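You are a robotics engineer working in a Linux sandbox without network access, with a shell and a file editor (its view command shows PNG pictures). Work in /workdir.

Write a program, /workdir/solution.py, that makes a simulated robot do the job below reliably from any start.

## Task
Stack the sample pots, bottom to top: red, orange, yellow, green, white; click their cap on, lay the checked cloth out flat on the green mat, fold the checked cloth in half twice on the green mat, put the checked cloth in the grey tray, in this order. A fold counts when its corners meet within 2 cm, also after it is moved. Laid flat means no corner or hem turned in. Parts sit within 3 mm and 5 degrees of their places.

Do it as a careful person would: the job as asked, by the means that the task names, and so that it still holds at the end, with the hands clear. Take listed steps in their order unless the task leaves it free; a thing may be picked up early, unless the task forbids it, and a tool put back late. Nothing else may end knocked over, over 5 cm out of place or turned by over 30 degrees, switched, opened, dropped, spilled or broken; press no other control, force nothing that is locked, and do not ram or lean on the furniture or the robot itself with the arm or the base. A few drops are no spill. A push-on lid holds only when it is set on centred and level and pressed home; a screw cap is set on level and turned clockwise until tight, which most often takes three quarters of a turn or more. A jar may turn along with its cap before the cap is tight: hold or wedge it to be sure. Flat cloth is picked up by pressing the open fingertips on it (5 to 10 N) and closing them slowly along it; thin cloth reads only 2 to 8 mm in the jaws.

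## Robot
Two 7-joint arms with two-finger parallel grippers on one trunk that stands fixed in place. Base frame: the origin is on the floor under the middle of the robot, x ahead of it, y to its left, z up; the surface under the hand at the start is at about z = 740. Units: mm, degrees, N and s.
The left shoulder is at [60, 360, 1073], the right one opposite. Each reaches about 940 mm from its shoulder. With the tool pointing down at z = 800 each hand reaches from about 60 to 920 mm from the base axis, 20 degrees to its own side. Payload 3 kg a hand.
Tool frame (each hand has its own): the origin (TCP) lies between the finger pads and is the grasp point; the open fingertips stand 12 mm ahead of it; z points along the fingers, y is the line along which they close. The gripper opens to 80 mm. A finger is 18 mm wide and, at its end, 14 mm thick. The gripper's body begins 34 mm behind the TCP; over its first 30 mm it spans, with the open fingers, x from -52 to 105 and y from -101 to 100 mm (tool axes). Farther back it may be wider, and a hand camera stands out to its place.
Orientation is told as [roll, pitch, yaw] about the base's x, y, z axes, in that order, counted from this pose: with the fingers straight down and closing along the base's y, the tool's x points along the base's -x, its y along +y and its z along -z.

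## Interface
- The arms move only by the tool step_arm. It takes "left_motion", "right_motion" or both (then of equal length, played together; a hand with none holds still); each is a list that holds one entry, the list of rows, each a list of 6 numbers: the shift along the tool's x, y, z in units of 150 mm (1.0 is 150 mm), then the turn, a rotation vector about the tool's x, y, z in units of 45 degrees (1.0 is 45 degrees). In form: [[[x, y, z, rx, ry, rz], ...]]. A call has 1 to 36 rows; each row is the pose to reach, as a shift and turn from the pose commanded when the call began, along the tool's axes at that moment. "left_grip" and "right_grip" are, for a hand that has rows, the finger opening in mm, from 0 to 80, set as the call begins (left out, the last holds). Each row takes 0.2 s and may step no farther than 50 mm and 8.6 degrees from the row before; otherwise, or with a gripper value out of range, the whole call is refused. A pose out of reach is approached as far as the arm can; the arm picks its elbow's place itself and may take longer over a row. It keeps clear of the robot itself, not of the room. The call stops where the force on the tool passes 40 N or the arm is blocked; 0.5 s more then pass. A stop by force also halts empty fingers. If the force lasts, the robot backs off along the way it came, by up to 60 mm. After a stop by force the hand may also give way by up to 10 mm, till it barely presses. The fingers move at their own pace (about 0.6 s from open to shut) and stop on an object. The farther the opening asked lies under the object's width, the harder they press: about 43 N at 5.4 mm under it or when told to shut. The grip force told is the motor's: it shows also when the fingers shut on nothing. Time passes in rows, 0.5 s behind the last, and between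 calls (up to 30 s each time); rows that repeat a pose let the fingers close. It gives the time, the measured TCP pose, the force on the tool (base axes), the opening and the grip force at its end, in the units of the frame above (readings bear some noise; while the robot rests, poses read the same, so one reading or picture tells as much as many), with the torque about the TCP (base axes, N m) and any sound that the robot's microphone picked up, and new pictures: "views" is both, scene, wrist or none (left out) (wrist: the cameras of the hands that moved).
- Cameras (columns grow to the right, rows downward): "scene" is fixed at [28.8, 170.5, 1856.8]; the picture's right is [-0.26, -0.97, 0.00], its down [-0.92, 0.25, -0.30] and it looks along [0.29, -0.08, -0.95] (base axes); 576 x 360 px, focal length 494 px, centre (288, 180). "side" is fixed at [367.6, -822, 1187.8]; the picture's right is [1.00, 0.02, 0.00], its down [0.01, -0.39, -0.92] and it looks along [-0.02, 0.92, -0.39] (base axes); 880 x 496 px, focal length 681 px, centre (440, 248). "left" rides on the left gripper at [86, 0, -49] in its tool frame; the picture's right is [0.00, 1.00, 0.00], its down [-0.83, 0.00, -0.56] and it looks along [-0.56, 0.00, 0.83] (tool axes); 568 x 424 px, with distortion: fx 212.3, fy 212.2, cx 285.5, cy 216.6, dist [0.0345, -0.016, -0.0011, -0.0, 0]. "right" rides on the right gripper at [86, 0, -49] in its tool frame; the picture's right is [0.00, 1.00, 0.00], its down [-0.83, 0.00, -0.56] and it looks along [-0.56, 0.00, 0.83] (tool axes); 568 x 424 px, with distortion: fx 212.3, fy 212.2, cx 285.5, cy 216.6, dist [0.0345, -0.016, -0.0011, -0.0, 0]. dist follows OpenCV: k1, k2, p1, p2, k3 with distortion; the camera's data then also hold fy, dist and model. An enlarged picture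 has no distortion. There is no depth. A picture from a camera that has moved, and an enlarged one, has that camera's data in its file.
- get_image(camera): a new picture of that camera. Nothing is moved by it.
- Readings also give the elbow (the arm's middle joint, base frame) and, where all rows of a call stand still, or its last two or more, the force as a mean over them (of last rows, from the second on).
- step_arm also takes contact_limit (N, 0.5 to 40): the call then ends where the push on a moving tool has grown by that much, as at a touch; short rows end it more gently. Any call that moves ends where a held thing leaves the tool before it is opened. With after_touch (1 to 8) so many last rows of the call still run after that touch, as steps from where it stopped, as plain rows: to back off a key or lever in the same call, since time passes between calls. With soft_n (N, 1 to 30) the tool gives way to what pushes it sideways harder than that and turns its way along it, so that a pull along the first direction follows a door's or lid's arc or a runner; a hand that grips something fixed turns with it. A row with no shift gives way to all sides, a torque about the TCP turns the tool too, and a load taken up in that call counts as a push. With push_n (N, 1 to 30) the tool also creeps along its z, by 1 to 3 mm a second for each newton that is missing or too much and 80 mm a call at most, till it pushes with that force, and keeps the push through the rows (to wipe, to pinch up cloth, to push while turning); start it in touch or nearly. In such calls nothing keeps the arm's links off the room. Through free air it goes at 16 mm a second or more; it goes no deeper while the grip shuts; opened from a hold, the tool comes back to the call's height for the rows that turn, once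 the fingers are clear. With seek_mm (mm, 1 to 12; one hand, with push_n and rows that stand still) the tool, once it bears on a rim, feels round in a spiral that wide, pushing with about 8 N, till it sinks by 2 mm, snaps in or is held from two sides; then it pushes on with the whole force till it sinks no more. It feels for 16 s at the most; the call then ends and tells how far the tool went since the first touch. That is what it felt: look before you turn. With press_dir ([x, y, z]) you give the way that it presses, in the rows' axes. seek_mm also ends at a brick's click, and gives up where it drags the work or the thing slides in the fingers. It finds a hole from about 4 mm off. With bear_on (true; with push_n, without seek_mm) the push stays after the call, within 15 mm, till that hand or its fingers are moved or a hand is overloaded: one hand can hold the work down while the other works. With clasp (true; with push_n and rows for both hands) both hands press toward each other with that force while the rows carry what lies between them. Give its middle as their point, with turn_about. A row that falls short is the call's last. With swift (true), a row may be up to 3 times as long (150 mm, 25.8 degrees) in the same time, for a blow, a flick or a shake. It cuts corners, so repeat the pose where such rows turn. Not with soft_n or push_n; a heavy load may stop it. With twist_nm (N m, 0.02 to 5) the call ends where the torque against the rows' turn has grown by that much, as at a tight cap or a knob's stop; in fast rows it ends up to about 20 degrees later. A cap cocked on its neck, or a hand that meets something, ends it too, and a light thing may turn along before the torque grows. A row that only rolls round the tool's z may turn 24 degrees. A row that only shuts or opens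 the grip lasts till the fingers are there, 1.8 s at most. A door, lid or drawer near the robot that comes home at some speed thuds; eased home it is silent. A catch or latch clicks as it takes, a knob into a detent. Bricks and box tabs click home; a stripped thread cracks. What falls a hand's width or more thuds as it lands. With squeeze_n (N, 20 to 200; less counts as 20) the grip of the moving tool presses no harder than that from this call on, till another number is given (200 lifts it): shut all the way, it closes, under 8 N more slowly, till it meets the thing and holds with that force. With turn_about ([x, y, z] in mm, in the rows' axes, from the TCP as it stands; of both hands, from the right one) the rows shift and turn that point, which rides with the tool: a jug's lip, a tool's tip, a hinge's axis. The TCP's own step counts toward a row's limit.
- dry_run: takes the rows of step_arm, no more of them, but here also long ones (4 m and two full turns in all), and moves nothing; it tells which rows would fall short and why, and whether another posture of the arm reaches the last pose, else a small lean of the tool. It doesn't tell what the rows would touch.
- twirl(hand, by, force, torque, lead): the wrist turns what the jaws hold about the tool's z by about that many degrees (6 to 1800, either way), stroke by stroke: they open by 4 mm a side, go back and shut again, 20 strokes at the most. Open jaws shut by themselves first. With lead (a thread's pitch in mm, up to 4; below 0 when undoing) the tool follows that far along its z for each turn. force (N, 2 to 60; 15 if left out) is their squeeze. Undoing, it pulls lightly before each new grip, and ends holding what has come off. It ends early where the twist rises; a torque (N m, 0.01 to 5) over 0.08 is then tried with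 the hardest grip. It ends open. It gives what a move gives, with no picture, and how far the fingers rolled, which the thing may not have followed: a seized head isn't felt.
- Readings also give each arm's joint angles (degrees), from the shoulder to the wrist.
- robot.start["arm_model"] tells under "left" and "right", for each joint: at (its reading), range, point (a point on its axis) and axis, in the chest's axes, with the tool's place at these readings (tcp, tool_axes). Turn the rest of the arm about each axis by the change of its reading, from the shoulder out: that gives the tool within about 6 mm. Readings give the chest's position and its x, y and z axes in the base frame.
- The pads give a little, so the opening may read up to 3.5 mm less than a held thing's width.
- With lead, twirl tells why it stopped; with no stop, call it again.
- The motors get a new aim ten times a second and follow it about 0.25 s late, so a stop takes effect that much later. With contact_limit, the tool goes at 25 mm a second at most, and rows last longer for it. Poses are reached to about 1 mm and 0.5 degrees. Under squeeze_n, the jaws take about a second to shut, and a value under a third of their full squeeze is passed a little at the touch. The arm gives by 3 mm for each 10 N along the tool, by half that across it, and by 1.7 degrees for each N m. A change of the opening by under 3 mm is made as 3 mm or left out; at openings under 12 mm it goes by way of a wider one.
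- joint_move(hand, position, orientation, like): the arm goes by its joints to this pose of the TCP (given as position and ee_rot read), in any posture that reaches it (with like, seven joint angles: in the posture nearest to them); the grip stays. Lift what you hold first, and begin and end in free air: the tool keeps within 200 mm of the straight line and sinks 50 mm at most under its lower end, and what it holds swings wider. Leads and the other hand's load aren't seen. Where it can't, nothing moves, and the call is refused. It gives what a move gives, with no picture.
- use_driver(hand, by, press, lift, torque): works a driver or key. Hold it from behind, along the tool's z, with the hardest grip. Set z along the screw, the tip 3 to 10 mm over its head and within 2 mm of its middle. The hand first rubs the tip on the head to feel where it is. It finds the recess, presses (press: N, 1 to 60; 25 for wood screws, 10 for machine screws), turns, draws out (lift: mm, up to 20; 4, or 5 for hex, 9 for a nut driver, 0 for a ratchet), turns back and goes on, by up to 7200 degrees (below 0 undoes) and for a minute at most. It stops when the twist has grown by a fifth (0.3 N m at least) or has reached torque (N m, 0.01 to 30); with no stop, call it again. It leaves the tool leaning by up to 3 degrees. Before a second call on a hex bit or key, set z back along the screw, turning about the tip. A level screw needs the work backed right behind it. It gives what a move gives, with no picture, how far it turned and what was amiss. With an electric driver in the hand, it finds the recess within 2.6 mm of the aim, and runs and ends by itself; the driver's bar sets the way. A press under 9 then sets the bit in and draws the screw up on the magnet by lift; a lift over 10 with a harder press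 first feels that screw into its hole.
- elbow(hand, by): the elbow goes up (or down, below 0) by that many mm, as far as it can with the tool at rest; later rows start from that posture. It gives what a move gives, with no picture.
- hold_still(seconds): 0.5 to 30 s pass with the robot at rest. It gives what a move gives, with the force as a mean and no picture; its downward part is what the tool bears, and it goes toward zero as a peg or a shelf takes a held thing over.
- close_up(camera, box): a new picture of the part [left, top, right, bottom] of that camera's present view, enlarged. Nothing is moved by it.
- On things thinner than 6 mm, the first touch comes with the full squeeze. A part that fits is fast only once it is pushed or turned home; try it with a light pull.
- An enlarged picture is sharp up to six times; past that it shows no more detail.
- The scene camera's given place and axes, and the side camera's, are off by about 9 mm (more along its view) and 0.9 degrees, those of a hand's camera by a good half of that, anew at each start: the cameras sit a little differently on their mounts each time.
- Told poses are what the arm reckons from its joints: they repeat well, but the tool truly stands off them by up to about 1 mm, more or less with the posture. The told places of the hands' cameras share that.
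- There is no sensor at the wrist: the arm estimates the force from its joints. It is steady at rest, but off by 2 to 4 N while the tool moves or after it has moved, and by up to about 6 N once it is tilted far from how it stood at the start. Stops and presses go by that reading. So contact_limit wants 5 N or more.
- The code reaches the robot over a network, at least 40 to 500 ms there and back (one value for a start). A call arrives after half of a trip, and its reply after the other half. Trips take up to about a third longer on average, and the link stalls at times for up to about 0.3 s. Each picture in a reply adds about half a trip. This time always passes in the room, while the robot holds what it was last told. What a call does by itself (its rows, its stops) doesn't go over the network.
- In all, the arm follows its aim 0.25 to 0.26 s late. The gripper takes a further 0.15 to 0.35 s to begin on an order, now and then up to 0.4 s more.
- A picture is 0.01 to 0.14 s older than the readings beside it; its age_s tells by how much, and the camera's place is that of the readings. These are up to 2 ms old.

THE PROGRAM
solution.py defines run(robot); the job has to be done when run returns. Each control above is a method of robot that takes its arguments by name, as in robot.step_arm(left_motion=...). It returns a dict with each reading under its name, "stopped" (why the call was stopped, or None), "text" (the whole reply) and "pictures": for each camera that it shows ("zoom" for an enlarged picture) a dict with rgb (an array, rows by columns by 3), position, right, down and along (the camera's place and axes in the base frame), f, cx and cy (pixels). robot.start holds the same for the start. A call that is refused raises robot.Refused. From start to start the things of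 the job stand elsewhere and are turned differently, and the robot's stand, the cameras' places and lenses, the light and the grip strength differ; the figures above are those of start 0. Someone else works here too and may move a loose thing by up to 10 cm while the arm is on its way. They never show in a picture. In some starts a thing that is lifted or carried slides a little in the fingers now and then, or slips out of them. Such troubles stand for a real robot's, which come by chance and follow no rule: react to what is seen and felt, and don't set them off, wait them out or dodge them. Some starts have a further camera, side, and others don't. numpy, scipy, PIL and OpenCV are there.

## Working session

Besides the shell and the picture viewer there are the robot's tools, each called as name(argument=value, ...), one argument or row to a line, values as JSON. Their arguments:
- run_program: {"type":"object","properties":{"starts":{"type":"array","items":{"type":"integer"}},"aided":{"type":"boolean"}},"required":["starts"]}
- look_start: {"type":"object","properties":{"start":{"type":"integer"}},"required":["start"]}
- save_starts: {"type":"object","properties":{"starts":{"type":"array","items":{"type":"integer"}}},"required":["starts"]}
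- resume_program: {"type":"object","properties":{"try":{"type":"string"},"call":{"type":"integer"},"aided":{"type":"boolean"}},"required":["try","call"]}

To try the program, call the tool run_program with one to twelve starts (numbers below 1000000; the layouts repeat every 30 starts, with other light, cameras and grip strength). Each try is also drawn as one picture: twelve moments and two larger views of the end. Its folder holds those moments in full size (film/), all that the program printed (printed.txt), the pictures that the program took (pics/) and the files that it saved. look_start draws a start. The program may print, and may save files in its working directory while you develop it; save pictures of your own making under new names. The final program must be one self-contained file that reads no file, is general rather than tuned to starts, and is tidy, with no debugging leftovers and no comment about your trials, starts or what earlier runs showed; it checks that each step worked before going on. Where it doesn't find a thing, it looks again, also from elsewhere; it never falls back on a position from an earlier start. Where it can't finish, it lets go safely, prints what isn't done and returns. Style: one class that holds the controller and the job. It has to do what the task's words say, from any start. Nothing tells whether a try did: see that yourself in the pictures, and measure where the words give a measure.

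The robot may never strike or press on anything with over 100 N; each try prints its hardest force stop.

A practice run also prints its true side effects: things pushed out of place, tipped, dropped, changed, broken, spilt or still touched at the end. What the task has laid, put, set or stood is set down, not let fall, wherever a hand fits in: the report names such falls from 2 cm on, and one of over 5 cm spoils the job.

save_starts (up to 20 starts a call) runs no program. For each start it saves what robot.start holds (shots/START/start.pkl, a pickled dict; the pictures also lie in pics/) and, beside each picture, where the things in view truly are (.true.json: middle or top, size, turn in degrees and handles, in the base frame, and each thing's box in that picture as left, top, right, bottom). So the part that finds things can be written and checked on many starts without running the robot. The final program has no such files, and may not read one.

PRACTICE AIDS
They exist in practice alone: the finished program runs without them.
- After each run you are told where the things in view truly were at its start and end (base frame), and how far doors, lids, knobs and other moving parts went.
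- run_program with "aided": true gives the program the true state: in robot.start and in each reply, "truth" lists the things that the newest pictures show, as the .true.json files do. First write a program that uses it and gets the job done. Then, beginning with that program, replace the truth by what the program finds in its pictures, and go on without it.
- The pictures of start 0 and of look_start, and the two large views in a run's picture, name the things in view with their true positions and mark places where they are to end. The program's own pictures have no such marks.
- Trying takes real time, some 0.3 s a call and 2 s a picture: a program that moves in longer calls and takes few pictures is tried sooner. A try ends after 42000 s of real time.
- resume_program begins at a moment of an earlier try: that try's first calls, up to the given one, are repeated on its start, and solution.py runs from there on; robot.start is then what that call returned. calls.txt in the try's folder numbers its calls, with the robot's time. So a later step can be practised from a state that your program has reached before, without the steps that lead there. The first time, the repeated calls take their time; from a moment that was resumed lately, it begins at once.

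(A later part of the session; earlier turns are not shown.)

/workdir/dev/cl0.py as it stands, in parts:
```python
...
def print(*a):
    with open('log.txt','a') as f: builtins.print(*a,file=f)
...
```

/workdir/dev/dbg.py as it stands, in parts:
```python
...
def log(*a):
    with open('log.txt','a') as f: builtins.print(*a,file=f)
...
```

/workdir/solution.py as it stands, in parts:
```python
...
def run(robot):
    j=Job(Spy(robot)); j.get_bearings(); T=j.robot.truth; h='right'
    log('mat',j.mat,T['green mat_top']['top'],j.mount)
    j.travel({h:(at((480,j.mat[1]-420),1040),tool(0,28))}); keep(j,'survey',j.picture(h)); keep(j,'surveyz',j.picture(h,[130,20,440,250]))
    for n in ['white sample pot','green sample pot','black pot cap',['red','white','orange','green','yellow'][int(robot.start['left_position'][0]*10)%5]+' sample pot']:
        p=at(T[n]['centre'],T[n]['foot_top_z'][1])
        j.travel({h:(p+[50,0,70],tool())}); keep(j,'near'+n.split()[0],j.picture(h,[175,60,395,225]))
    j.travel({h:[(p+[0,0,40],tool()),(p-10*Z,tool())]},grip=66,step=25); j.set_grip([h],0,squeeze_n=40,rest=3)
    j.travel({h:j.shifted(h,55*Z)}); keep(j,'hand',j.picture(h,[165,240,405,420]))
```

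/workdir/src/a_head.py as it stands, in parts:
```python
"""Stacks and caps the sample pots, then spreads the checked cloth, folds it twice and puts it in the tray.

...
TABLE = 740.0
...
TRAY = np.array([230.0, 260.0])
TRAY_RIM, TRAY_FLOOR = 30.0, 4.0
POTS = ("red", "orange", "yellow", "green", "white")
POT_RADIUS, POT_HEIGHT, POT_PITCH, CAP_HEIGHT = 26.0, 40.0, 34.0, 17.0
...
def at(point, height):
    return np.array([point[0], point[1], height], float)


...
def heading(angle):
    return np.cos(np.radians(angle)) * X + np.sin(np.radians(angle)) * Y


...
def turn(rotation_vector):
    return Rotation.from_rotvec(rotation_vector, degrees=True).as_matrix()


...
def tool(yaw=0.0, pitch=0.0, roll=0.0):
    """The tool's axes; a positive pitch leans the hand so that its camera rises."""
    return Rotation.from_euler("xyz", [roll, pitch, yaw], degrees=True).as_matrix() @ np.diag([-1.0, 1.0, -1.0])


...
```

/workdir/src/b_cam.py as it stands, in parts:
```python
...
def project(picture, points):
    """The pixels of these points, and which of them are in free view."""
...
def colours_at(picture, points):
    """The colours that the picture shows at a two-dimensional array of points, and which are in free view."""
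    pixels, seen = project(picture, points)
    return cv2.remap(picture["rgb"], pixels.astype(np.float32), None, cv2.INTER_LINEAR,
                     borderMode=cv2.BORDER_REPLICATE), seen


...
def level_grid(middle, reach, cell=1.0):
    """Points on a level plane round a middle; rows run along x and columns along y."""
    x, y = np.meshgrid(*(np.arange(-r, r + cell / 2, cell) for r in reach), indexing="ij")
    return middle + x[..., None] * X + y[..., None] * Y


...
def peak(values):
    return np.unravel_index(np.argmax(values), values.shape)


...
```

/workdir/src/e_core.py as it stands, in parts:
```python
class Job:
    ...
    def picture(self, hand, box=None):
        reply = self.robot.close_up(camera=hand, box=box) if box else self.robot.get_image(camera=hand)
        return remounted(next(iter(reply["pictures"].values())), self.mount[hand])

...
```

View /workdir/pics/m.png

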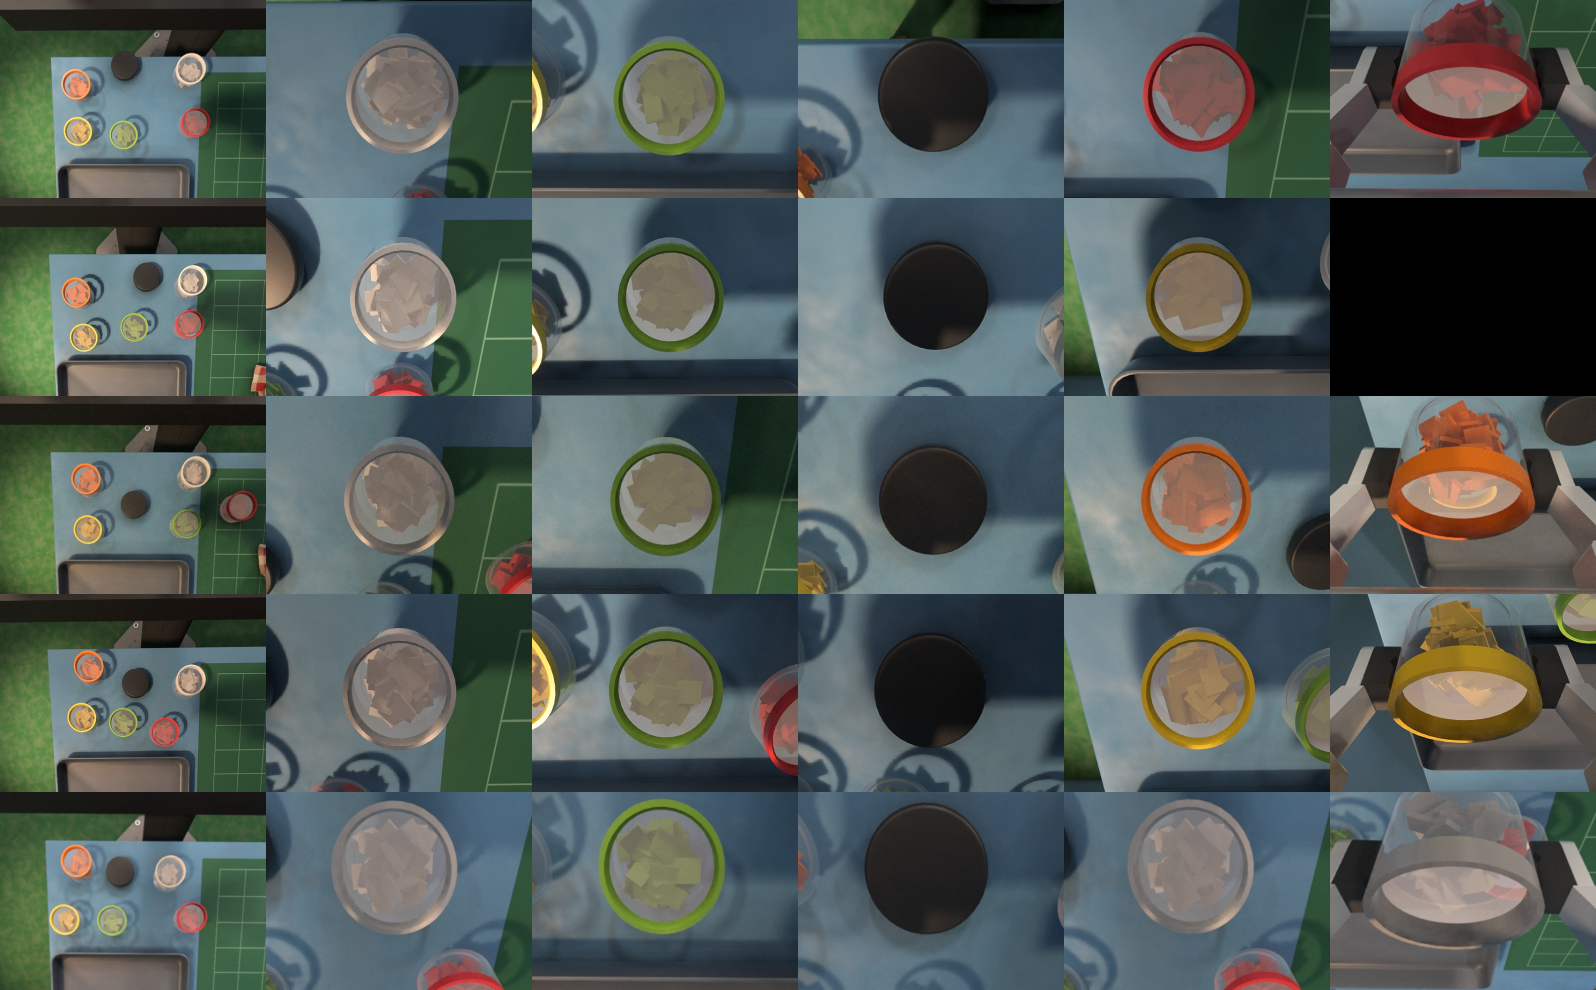

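```bash
cd /workdir && cat > src/c_pots.py <<'E'
# Pots, cap and tray

def edge_field(rgb, blur, faint):
    """Edge strength from 0 to 1 at each pixel, as a complex number whose angle is twice that of the edge's normal."""
    light = cv2.GaussianBlur(np.log(rgb.astype(np.float32) + 12), (0, 0), blur)
    light -= 0.5 * light.mean(2, keepdims=True)
    slope = np.gradient(light, axis=1) + 1j * np.gradient(light, axis=0)
    return (slope ** 2).sum(2) / ((np.abs(slope) ** 2).sum(2) + faint ** 2)


def outline_match(field, outline):
    """How well the edges round each pixel follow an outline that is drawn as an edge field of its own."""
    outline = outline / np.abs(outline).sum()
    return sum(cv2.filter2D(part(field).astype(np.float32), -1, part(outline).astype(np.float32),
                            borderType=cv2.BORDER_CONSTANT) for part in (np.real, np.imag))


def name_of(picture, top):
    """Tells a pot or the cap by the colours of its rim and its middle."""
    round_it = np.array([heading(angle) for angle in range(0, 360, 6)])
    rings = colours_at(picture, top + np.array([8, 14, 24.3, 34])[:, None, None] * round_it)[0] + 6.0
    middle, rim, beside = np.log(rings[:2].reshape(-1, 3)), np.log(rings[2]), np.log(rings[3])
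    red, blue = np.median(rim[:, 0] - rim[:, 1]), np.median(rim[:, 2] - rim[:, 1])
    if np.hypot(red - 0.08, blue + 0.05) > 0.33:
        hue = np.degrees(np.arctan2(-blue - 0.05, red - 0.08))
        return POTS[np.searchsorted([24, 60, 91], hue)] if -25 < hue < 130 else None
    if red < -0.18:
        return None
    return "white" if np.median(middle[:, 1]) > np.percentile(beside[:, 1], 70) - 0.3 else "cap"


def find_rims(picture, middle, reach):
    """Name, place and clearness of each round top of a pot's size on the level of the middle, the clearest first."""
    grid = level_grid(middle, np.add(reach, POT_RADIUS + 4))
    rgb, seen = colours_at(picture, grid)
    offset = np.arange(-30, 31)[None, :] + 1j * np.arange(-30, 31)[:, None]
    ring = np.exp(2j * np.angle(offset) - (np.abs(offset) - POT_RADIUS) ** 2)
    match = outline_match(edge_field(rgb, 0.8, 0.03) * seen, ring)
    peaks = (match > 0.42) & (match == ndimage.maximum_filter(match, 61))
    return [(name_of(picture, grid[peaks][k]), grid[peaks][k], match[peaks][k]) for k in np.argsort(-match[peaks])]


def fit_rim(picture, name, top, axes, reach):
    """Fits the visible edges of a rim near a guess at its top's middle.

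    The search covers shifts along these tool axes and a tilt about their y, each as far as its reach.
    Returns those four numbers and how clear the edges are there.
    """
    angles = np.radians(np.arange(0, 360, 8.0))
    out = np.c_[np.cos(angles), np.sin(angles), 0 * angles]
    toward_camera = out @ ((picture["position"] - top) @ axes)
    facing = (toward_camera > POT_RADIUS)[:, None]
    if name == "cap":
        points = POT_RADIUS * out + np.where(facing, 11, 1) * Z
    else:
        points = np.r_[POT_RADIUS * out + 8 * facing * Z, 22.5 * out + 6 * ~facing * Z]
    points = np.stack([points, points + 0.01 * np.cross(Z, points)])
    field = edge_field(picture["rgb"], 1.2, 0.02)
    scale = picture["f"] / np.linalg.norm(picture["position"] - top)
    best, spans = np.zeros(4), np.array(reach, float)
    for _ in range(6):
        smooth = ndimage.gaussian_filter(field, max(1.0, scale * spans[0] / 8))
        steps = np.meshgrid(*(np.linspace(-span, span, 7) if span else [0] for span in spans))
        tries = best + np.stack(steps, -1).reshape(-1, 4)
        moved = points[:, None] @ turn(tries[:, 3:] * Y).transpose(0, 2, 1) + tries[:, None, :3]
        pixels = project(picture, top + moved @ axes.T)[0]
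        found = ndimage.map_coordinates(smooth, [pixels[0, ..., 1], pixels[0, ..., 0]], order=1)
        clearness = -(found * np.exp(-2j * np.angle((pixels[1] - pixels[0]) @ [1, 1j]))).real.mean(1)
        best, spans = tries[clearness.argmax()], spans / 2
    return best, clearness.max()


def find_tray(picture, middle, reach):
    """The middle of the tray's rim, its turn and how clear its outline is."""
    cell = 2
    grid = level_grid(at(middle, TABLE + TRAY_RIM), np.add(reach, 180), cell)
    rgb, seen = colours_at(picture, grid)
    field = edge_field(rgb, 0.8, 0.05) * seen
    found = []
    for angle in np.arange(-30, 31, 1.5):
        inset = np.abs(level_grid(np.zeros(3), (180, 180), cell) @ turn(angle * Z))[..., :2] - (TRAY / 2 - 20)
        distance = np.linalg.norm(np.maximum(inset, 0), axis=2) - 20
        normal = np.gradient(distance, axis=1) + 1j * np.gradient(distance, axis=0)
        match = outline_match(field, normal ** 2 * np.exp(-(distance / cell) ** 2))
        found.append((grid[peak(match)], angle, match.max()))
    return max(found, key=lambda candidate: candidate[2])


E
cat > dev/t3.py <<'E'
import glob,pickle,time
exec(''.join(open(f).read() for f in sorted(glob.glob('src/[a-c]_*.py'))))
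np.set_printoptions(precision=2,suppress=True,linewidth=200)
def tt(T,n): 
    t=T['black pot cap' if n=='cap' else n+' sample pot']; return at(t['centre'],t['foot_top_z'][1])
def col(picture,top):
    round_it = np.array([heading(angle) for angle in range(0, 360, 6)])
    rings = colours_at(picture, top + np.array([8, 14, 24.3, 34])[:, None, None] * round_it)[0] + 6.0
    middle, rim, beside = np.log(rings[:2].reshape(-1, 3)), np.log(rings[2]), np.log(rings[3])
    red, blue = np.median(rim[:, 0] - rim[:, 1]), np.median(rim[:, 2] - rim[:, 1])
    return f"s{np.hypot(red-.08,blue+.05):.2f} h{np.degrees(np.arctan2(-blue-.05,red-.08)):.0f} d{np.median(middle[:,1])-np.percentile(beside[:,1],70):.2f}"
for d in sorted(glob.glob('runs/024_*')):
    for f in sorted(glob.glob(d+'/*.pkl')):
        p,T,mat,pose=pickle.load(open(f,'rb')); t=time.time()
        if 'surveyz' in f:
            for z in (780,757):
                L=[]
                for n,q,s in find_rims(p,at((420,mat[1]-400),z),(200,260)):
                    k=min(POTS+('cap',),key=lambda k:np.linalg.norm((tt(T,k)-q)[:2]))
                    if (z==757)==(n=='cap') or n!=k: L.append(f"{n}{'' if n==k else '!'+k} {(q-tt(T,k))[:2].astype(int)} {s:.2f} {col(p,q)}")
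                print(d[-3:],z,' | '.join(L))
        if 'survey.' in f: print('  tray',find_tray(p,mat+[75,-440,0],(120,120)),T['grey tray']['centre'])
        if 'near' in f:
            n=f.split('near')[1][:-4].replace('black','cap'); r=find_rims(p,tt(T,n),(20,20))
            print('  ',n,r[0][0],f'{r[0][2]:.2f}',col(p,r[0][1]),*fit_rim(p,n,tt(T,n),tool(),(3,3,0,0)),*fit_rim(p,n,tt(T,n),tool(),(3,3,6,0))[:1])
        if 'hand' in f:
            q,R=pose['right']; print('   hand',*fit_rim(p,'red',q+10*Z,R,(8,2,8,12)),f'{time.time()-t:.1f}s')
E
python3 dev/t3.py | sed -E 's/(\.[0-9]{2})[0-9]+/\1/g'
```

```text
  tray (array([ 573., -246.,  770.]), np.float64(0.0), np.float32(0.36)) [573.0, -245.0, 755.0]
t10 780 yellow [0 0] 0.97 s0.68 h90 d0.07 | green [ 1 -1] 0.96 s0.76 h106 d0.10 | orange [1 1] 0.96 s0.57 h53 d-0.13 | red [ 0 -2] 0.96 s1.04 h-4 d-0.23 | white [ 0 -1] 0.90 s0.10 h69 d0.33
t10 757 green!yellow [-2 -4] 0.93 s0.57 h92 d0.10 | cap [ 1 -1] 0.83 s0.03 h155 d-0.70 | None!red [ 90 119] 0.50 s0.56 h147 d-0.04 | None!red [90 71] 0.49 s0.56 h147 d-0.05 | None!red [42 71] 0.48 s0.52 h149 d-0.03 | None!red [-5 71] 0.47 s0.54 h161 d-0.39 | None!red [-53  71] 0.46 s0.54 h159 d-0.42 | None!red [ 42 119] 0.45 s0.53 h157 d-0.27
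   white white 0.87 s0.01 h-116 d-0.06 [1.03 0.59 0.   0.  ] 0.80 [ 1.09  0.56 -0.31  0.  ]
   green green 0.97 s0.97 h108 d0.06 [-0.09 -0.12  0.    0.  ] 0.94 [-0.09 -0.12  0.06  0.  ]
   cap cap 0.87 s0.02 h-140 d-1.35 [ 1.38 -0.81  0.    0.  ] 0.76 [ 0.72 -0.81  2.38  0.  ]
   red red 0.97 s1.16 h-7 d-0.30 [ 1.12 -0.34  0.    0.  ] 0.94 [ 1.09 -0.34  0.31  0.  ]
   hand [ 2.17 -0.17  0.83 -0.25] 0.72 0.3s
  tray (array([573., -44., 770.]), np.float64(0.0), np.float32(0.40)) [573.0, -45.0, 755.0]
t11 780 red [ 1 -1] 0.96 s1.04 h-3 d-0.21 | yellow [1 1] 0.96 s0.69 h88 d0.12 | orange [3 1] 0.96 s0.66 h53 d-0.04 | green [1 0] 0.96 s0.79 h104 d0.09 | white [ 0 -1] 0.90 s0.09 h114 d0.24
t11 757 cap [ 2 -1] 0.92 s0.02 h113 d-0.87 | None!white [16 74] 0.49 s0.47 h155 d-0.23 | None!red [34 77] 0.48 s0.56 h148 d0.01 | None!red [-14  77] 0.47 s0.49 h155 d-0.25 | None!red [82 77] 0.46 s0.60 h148 d-0.02 | None!white [ 16 122] 0.46 s0.48 h156 d-0.23 | None!red [-14 124] 0.46 s0.49 h157 d-0.05 | None!red [ 34 125] 0.46 s0.54 h154 d-0.17
   white white 0.85 s0.01 h125 d-0.05 [ 0.56 -0.06  0.    0.  ] 0.75 [ 0.56 -0.06  0.    0.  ]
   green green 0.96 s0.92 h112 d-0.14 [-0.41  0.25  0.    0.  ] 0.93 [-0.41  0.25  0.    0.  ]
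   cap cap 0.93 s0.07 h-138 d-1.66 [ 0.16 -0.31  0.    0.  ] 0.85 [-0.47 -0.25  1.94  0.  ]
   yellow yellow 0.96 s1.20 h85 d0.39 [ 0.19 -0.25  0.    0.  ] 0.95 [ 0.16 -0.25  0.12  0.  ]
  tray (array([ 573., -192.,  770.]), np.float64(1.5), np.float32(0.36)) [573.0, -195.0, 755.0]
t17 780 yellow [0 1] 0.97 s0.76 h84 d0.12 | orange [1 1] 0.96 s0.75 h52 d-0.04 | red [-2  0] 0.94 s0.77 h-1 d0.44 | green [ 0 -1] 0.93 s0.88 h103 d0.07 | white [ 0 -1] 0.89 s0.16 h63 d0.24
t17 757 cap [1 0] 0.90 s0.06 h96 d-0.77 | None!red [111 -13] 0.49 s0.53 h141 d-0.02 | None!red [ 64 -13] 0.48 s0.54 h144 d-0.07
   white white 0.84 s0.02 h168 d-0.07 [0.88 0.22 0.   0.  ] 0.75 [0.69 0.22 0.69 0.  ]
   green green 0.94 s0.92 h110 d-0.11 [0.44 0.22 0.   0.  ] 0.90 [0.28 0.19 1.   0.  ]
   cap cap 0.92 s0.03 h162 d-1.41 [0.09 0.81 0.   0.  ] 0.66 [-0.72  0.81  2.56  0.  ]
   orange orange 0.98 s1.18 h59 d-0.23 [1.06 0.16 0.   0.  ] 0.95 [1.   0.16 0.69 0.  ]
   hand [-0.25 -0.71  2.25 -1.12] 0.64 0.3s
  tray (array([ 573., -144.,  770.]), np.float64(0.0), np.float32(0.38)) [573.0, -145.0, 755.0]
rt2 780 red [1 0] 0.98 s1.07 h0 d-0.16 | yellow [1 1] 0.97 s0.76 h86 d0.09 | orange [2 1] 0.97 s0.76 h52 d-0.01 | green [1 1] 0.95 s0.83 h102 d0.15 | white [1 0] 0.90 s0.14 h56 d0.29
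rt2 757 cap [2 0] 0.91 s0.04 h63 d-0.82 | None!red [ 60 175] 0.51 s0.62 h147 d0.00 | None!red [ 60 127] 0.50 s0.58 h145 d-0.01 | None!red [ 12 127] 0.49 s0.56 h147 d-0.02 | None!white [ 7 82] 0.48 s0.55 h156 d-0.27 | None!white [103 130] 0.47 s0.54 h154 d-0.22 | None!white [55 82] 0.45 s0.51 h157 d-0.29
   white white 0.83 s0.02 h-17 d-0.03 [0.03 0.31 0.   0.  ] 0.79 [ 0.03  0.31 -0.12  0.  ]
   green green 0.95 s0.93 h108 d0.02 [0.31 0.22 0.   0.  ] 0.93 [0.25 0.22 0.56 0.  ]
   cap cap 0.88 s0.07 h-133 d-1.66 [-0.16  0.    0.    0.  ] 0.75 [-0.78 -0.06  2.    0.  ]
   yellow yellow 0.98 s1.29 h83 d-0.10 [-0.06  0.    0.    0.  ] 0.95 [-0.06  0.    0.12  0.  ]
   hand [ 0.92 -0.17  0.75 -0.75] 0.68 0.3s
  tray (array([ 577., -146.,  770.]), np.float64(0.0), np.float32(0.36)) [573.0, -145.0, 755.0]
rt4 780 yellow [1 1] 0.97 s0.70 h88 d0.20 | orange [2 1] 0.96 s0.60 h52 d0.03 | red [ 1 -1] 0.96 s1.01 h-6 d0.02 | green [1 1] 0.96 s0.69 h108 d0.15 | white [0 0] 0.87 s0.08 h53 d0.27
rt4 757 cap [3 0] 0.90 s0.03 h-165 d-0.56 | None!red [78 78] 0.49 s0.48 h150 d-0.02 | None!red [ 78 126] 0.48 s0.48 h151 d-0.01 | None!red [30 78] 0.47 s0.47 h151 d-0.01 | None!red [-17  78] 0.46 s0.46 h156 d-0.09 | None!red [-65  78] 0.45 s0.46 h154 d-0.13
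   white white 0.87 s0.04 h-131 d0.15 [0.38 0.12 0.   0.  ] 0.76 [0.38 0.12 0.   0.  ]
   green green 0.97 s0.97 h107 d0.20 [-0.31  0.    0.    0.  ] 0.96 [-0.31  0.   -0.06  0.  ]
   cap cap 0.92 s0.02 h-115 d-1.03 [-0.75  0.19  0.    0.  ] 0.81 [-0.97  0.16  1.75  0.  ]
   white white 0.87 s0.04 h-139 d0.15 [0.19 0.28 0.   0.  ] 0.75 [ 0.22  0.28 -0.12  0.  ]
   hand [ 1.5   0.15 -0.75  0.25] 0.57 0.3s
```

```bash
cd /workdir && ls -la . src dev runs | head -120 && cat src/a_head.py src/b_cam.py
```

```text
.:
total 56
drwxr-xr-x  8 agent agent  4096 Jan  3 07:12 .
drwxr-xr-x 22 root  root   4096 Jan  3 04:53 ..
drwxr-xr-x  2 agent agent  4096 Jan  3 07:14 dev
drwxr-xr-x  2 agent agent  4096 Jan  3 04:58 pics
drwxr-xr-x 40 agent agent  4096 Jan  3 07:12 runs
drwxr-xr-x 22 agent agent  4096 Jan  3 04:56 shots
-rw-r--r--  1 agent agent 16788 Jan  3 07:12 solution.py
drwxr-xr-x  2 agent agent  4096 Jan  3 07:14 src
drwxr-xr-x  3 agent agent  4096 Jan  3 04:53 start0
-rw-r--r--  1 agent agent  1221 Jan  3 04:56 summ.py

dev:
total 60
drwxr-xr-x 2 agent agent 4096 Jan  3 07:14 .
drwxr-xr-x 8 agent agent 4096 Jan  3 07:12 ..
-rw-r--r-- 1 agent agent 3027 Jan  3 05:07 base0.py
-rw-r--r-- 1 agent agent 5074 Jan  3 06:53 cl0.py
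-rw-r--r-- 1 agent agent 1895 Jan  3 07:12 dbg.py
-rw-r--r-- 1 agent agent  148 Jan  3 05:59 last.sh
-rw-r--r-- 1 agent agent  195 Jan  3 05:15 lg.sh
-rw-r--r-- 1 agent agent   80 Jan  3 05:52 mk.sh
-rw-r--r-- 1 agent agent  635 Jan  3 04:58 mont.py
-rw-r--r-- 1 agent agent  341 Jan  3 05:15 t1.py
-rw-r--r-- 1 agent agent 1697 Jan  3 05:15 t2.py
-rw-r--r-- 1 agent agent 1890 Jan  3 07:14 t3.py
-rw-r--r-- 1 agent agent 3346 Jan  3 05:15 v0.py
-rw-r--r-- 1 agent agent  263 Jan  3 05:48 which.py

runs:
total 160
drwxr-xr-x 40 agent agent 4096 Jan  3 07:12 .
drwxr-xr-x  8 agent agent 4096 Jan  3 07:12 ..
drwxr-xr-x  4 agent agent 4096 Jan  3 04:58 002_start0
drwxr-xr-x  4 agent agent 4096 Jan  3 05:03 003_start0
drwxr-xr-x  4 agent agent 4096 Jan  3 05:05 004_start0
drwxr-xr-x  4 agent agent 4096 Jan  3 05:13 005_start1
drwxr-xr-x  4 agent agent 4096 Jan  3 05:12 005_start13
drwxr-xr-x  4 agent agent 4096 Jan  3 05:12 005_start3
drwxr-xr-x  4 agent agent 4096 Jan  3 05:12 005_start7
drwxr-xr-x  4 agent agent 4096 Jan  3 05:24 006_start7
drwxr-xr-x  4 agent agent 4096 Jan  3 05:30 007_start7
drwxr-xr-x  4 agent agent 4096 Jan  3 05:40 008_start7
drwxr-xr-x  4 agent agent 4096 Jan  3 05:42 009_start8
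drwxr-xr-x  4 agent agent 4096 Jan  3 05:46 010_start10
drwxr-xr-x  4 agent agent 4096 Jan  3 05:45 010_start15
drwxr-xr-x  4 agent agent 4096 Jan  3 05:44 010_start3
drwxr-xr-x  4 agent agent 4096 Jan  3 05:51 011_start0
drwxr-xr-x  4 agent agent 4096 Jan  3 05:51 011_start1
drwxr-xr-x  4 agent agent 4096 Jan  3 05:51 011_start10
drwxr-xr-x  4 agent agent 4096 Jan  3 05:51 011_start15
drwxr-xr-x  4 agent agent 4096 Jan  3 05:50 011_start3
drwxr-xr-x  4 agent agent 4096 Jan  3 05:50 011_start8
drwxr-xr-x  4 agent agent 4096 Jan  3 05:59 012_start7
drwxr-xr-x  4 agent agent 4096 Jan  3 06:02 013_start7
drwxr-xr-x  4 agent agent 4096 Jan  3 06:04 014_start7
drwxr-xr-x  4 agent agent 4096 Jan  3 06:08 015_start7
drwxr-xr-x  4 agent agent 4096 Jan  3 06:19 016_start7
drwxr-xr-x  4 agent agent 4096 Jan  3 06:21 017_start7
drwxr-xr-x  4 agent agent 4096 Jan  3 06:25 018_start7
drwxr-xr-x  4 agent agent 4096 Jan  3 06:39 019_start7
drwxr-xr-x  4 agent agent 4096 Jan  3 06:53 020_start7
drwxr-xr-x  4 agent agent 4096 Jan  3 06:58 021_start7
drwxr-xr-x  4 agent agent 4096 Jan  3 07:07 022_start7
drwxr-xr-x  4 agent agent 4096 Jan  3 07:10 023_start7
drwxr-xr-x  4 agent agent 4096 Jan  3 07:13 024_start10
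drwxr-xr-x  4 agent agent 4096 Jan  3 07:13 024_start11
drwxr-xr-x  4 agent agent 4096 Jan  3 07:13 024_start17
drwxr-xr-x  4 agent agent 4096 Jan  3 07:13 024_start2
drwxr-xr-x  4 agent agent 4096 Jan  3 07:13 024_start4
drwxr-xr-x  4 agent agent 4096 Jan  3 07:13 024_start9

src:
total 36
drwxr-xr-x 2 agent agent 4096 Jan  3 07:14 .
drwxr-xr-x 8 agent agent 4096 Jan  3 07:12 ..
-rw-r--r-- 1 agent agent 2361 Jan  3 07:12 a_head.py
-rw-r--r-- 1 agent agent 6473 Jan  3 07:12 b_cam.py
-rw-r--r-- 1 agent agent 4771 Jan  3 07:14 c_pots.py
-rw-r--r-- 1 agent agent 5265 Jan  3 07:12 e_core.py
"""Stacks and caps the sample pots, then spreads the checked cloth, folds it twice and puts it in the tray.

Everything is found with the hand cameras, whose mounts are first calibrated on the grid of the mat.
Lengths are in mm, angles in degrees, and places in the base frame.
"""
import cv2
import numpy as np
from scipy import ndimage, optimize
from scipy.spatial.transform import Rotation

HANDS = ("left", "right")
SIDE = {"left": 1, "right": -1}
X, Y, Z = np.eye(3)
SHOULDER = {hand: 60 * X + 360 * SIDE[hand] * Y for hand in HANDS}
FINGER_LINE = 0.24      # the fingers hide what lies lower than this in a hand picture (tangent of the angle)

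TABLE = 740.0
MAT = np.array([440.0, 570.0])
MAT_GRID = 50.0
TRAY = np.array([230.0, 260.0])
TRAY_RIM, TRAY_FLOOR = 30.0, 4.0

POTS = ("red", "orange", "yellow", "green", "white")
POT_RADIUS, POT_HEIGHT, POT_PITCH, CAP_HEIGHT = 26.0, 40.0, 34.0, 17.0

LONG, SHORT = 412.0, 354.0


class Setback(Exception):
    """A step did not work, but may be tried again."""


class GiveUp(Exception):
    """The job cannot be finished."""


# Geometry

def at(point, height):
    return np.array([point[0], point[1], height], float)


def unit(vector):
    return vector / np.linalg.norm(vector)


def heading(angle):
    return np.cos(np.radians(angle)) * X + np.sin(np.radians(angle)) * Y


def bearing(vector):
    return np.degrees(np.arctan2(vector[1], vector[0]))


def nearest_turn(angle, wanted, period):
    return wanted + (angle - wanted + period / 2) % period - period / 2


def turn(rotation_vector):
    return Rotation.from_rotvec(rotation_vector, degrees=True).as_matrix()


def turn_between(first, second):
    return Rotation.from_matrix(first.T @ second).as_rotvec(degrees=True)


def tool(yaw=0.0, pitch=0.0, roll=0.0):
    """The tool's axes; a positive pitch leans the hand so that its camera rises."""
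    return Rotation.from_euler("xyz", [roll, pitch, yaw], degrees=True).as_matrix() @ np.diag([-1.0, 1.0, -1.0])


def pointed(axes, towards, angle):
    """These axes, leaned so that the fingers point a little towards a level direction."""
    return turn(np.cross(-Z, towards) * angle) @ axes


def tcp_over(point, axes):
    """Where the TCP is when the lowest edges of the fingertips are at this point."""
    return point - 12 * axes[:, 2] + 9 * axes[:, 0] * np.clip(10 * axes[2, 0], -1, 1)


# Pictures

def axes_of(picture):
    return np.array([picture["right"], picture["down"], picture["along"]], float).T


def lens_of(picture):
    matrix = np.array([[picture["f"], 0, picture["cx"] - 0.5],
                       [0, picture.get("fy", picture["f"]), picture["cy"] - 0.5],
                       [0, 0, 1.0]])
    return matrix, np.asarray(picture.get("dist", np.zeros(5)), float)


def remounted(picture, mount):
    """The picture with its camera shifted and turned by the six numbers of a mount's error."""
    axes = axes_of(picture)
    right, down, along = (axes @ turn(mount[3:])).T
    return dict(picture, position=picture["position"] + axes @ mount[:3], right=right, down=down, along=along)


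def project(picture, points):
    """The pixels of these points, and which of them are in free view."""
    local = (np.asarray(points, float) - picture["position"]) @ axes_of(picture)
    depth = np.maximum(local[..., 2], 1.0)
    x, y = local[..., 0] / depth, local[..., 1] / depth
    matrix, (k1, k2, p1, p2, k3) = lens_of(picture)
    r2 = np.minimum(x * x + y * y, 3.0)
    radial = 1 + r2 * (k1 + r2 * (k2 + r2 * k3))
    u = matrix[0, 0] * (x * radial + 2 * p1 * x * y + p2 * (r2 + 2 * x * x)) + matrix[0, 2]
    v = matrix[1, 1] * (y * radial + 2 * p2 * x * y + p1 * (r2 + 2 * y * y)) + matrix[1, 2]
    rows, cols = picture["rgb"].shape[:2]
    seen = (local[..., 2] > 1) & (u >= 0) & (u <= cols - 1) & (v >= 0) & (v <= rows - 1) & (y < FINGER_LINE)
    return np.stack([u, v], -1), seen


def colours_at(picture, points):
    """The colours that the picture shows at a two-dimensional array of points, and which are in free view."""
    pixels, seen = project(picture, points)
    return cv2.remap(picture["rgb"], pixels.astype(np.float32), None, cv2.INTER_LINEAR,
                     borderMode=cv2.BORDER_REPLICATE), seen


def local_rays(picture, pixels):
    flat = cv2.undistortPoints(np.asarray(pixels, float).reshape(-1, 1, 2), *lens_of(picture))[:, 0]
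    return np.c_[flat, np.ones(len(flat))]


def on_plane(picture, rays, height):
    ways = rays @ axes_of(picture).T
    return (picture["position"] + ways * ((height - picture["position"][2]) / np.minimum(ways[:, 2:], -1e-3)))[:, :2]


def level_grid(middle, reach, cell=1.0):
    """Points on a level plane round a middle; rows run along x and columns along y."""
    x, y = np.meshgrid(*(np.arange(-r, r + cell / 2, cell) for r in reach), indexing="ij")
    return middle + x[..., None] * X + y[..., None] * Y


def tints(rgb, blur=1.0):
    """How red and how blue each pixel is against its green, whatever its brightness."""
    light = np.log(cv2.GaussianBlur(rgb.astype(np.float32), (0, 0), blur) + 6)
    return light[..., 0] - light[..., 1], light[..., 2] - light[..., 1]


def disc(radius):
    return cv2.getStructuringElement(cv2.MORPH_ELLIPSE, (2 * radius + 1,) * 2)


def peak(values):
    return np.unravel_index(np.argmax(values), values.shape)


# The mat

def mat_coloured(rgb):
    red, blue = tints(rgb, 2.0)
    return (red < -0.08) & (blue < -0.03)


def find_mat(picture):
    """The middle of the green rectangle that has no green round it, or None."""
    cell = 4
    grid = level_grid(at((520, 200), TABLE), (400, 700), cell)
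    rgb, seen = colours_at(picture, grid)
    green = (mat_coloured(rgb) & seen).astype(np.float32)
    inner, exact, outer = (cv2.boxFilter(green, -1, tuple(int(n) | 1 for n in (MAT[::-1] + grow) / cell),
                                         normalize=False, borderType=cv2.BORDER_CONSTANT) for grow in (-48, 0, 48))
    contrast = (2 * exact - inner - outer) * cell ** 2 / (48 * MAT.sum())
    return grid[peak(contrast)] if contrast.max() > 0.45 else None


def grid_lines(picture, mat):
    """Rays to points on the thin pale lines of the mat, and the base axis that each line runs across."""
    grey = np.log(picture["rgb"].astype(np.float32).sum(2) + 20)
    d = {order: ndimage.gaussian_filter(grey, 1.3, order=order) for order in ((0, 1), (1, 0), (0, 2), (2, 0), (1, 1))}
    angle = 0.5 * np.arctan2(-2 * d[1, 1], d[2, 0] - d[0, 2])
    nx, ny = np.cos(angle), np.sin(angle)
    curve = d[0, 2] * nx * nx + 2 * d[1, 1] * nx * ny + d[2, 0] * ny * ny
    shift = -(d[0, 1] * nx + d[1, 0] * ny) / np.minimum(curve, -1e-6)
    inside = cv2.erode(mat_coloured(picture["rgb"]).astype(np.uint8), disc(4)) > 0
    v, u = np.nonzero(inside & (curve < -0.022) & (np.abs(shift) < 0.55))
    if not len(v):
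        return np.zeros((0, 3)), np.zeros(0, int)
    normals = np.c_[nx[v, u], ny[v, u]]
    pixels = np.c_[u, v] + normals * shift[v, u][:, None]
    rays = local_rays(picture, pixels)
    places = on_plane(picture, rays, TABLE)
    ways = np.abs(on_plane(picture, local_rays(picture, pixels + normals[:, ::-1] * [1, -1]), TABLE) - places)
    steep = np.linalg.norm(places - picture["position"][:2], axis=1) < 1.3 * (picture["position"][2] - TABLE)
    on_mat = (np.abs(places - mat[:2]) < MAT / 2 - 15).all(1)
    good = np.nonzero(on_mat & steep & (ways.min(1) < 0.2 * ways.max(1)))[0]
    good = good[::max(1, len(good) // 500)]
    return rays[good], ways[good].argmin(1)


def fit_mounts(views, mat):
    """The mount errors that bring the grid lines of all (hand, picture) views together, and the worst misfit."""
    lines = [(HANDS.index(hand), picture, *grid_lines(picture, mat)) for hand, picture in views]
    if min(len(rays) for _, _, rays, _ in lines) < 60:
        return None, np.inf

    def misfits(values):
        pitch = MAT_GRID + values[15]
        for index, picture, rays, across in lines:
            places = on_plane(remounted(picture, values[6 * index:6 * index + 6]), rays, TABLE + values[16])
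            places = (places - mat[:2]) @ turn(values[14] * Z)[:2, :2] - values[12:14]
            yield (places[np.arange(len(across)), across] + pitch / 2) % pitch - pitch / 2

    def residuals(values):
        return np.concatenate([*misfits(values), values[:12] * np.tile([0.1, 0.1, 0.1, 1, 1, 1], 2)])

    values = np.zeros(17)
    phases = np.exp(2j * np.pi * residuals(values)[:-12] / MAT_GRID)
    across = np.concatenate([line[3] for line in lines])
    values[12:14] = [np.angle(phases[across == axis].sum()) * MAT_GRID / (2 * np.pi) for axis in (0, 1)]
    for scale in (5, 0.7):
        values = optimize.least_squares(residuals, values, loss="cauchy", f_scale=scale).x
    return dict(zip(HANDS, values[:12].reshape(2, 6))), max(np.median(np.abs(m)) for m in misfits(values))
```

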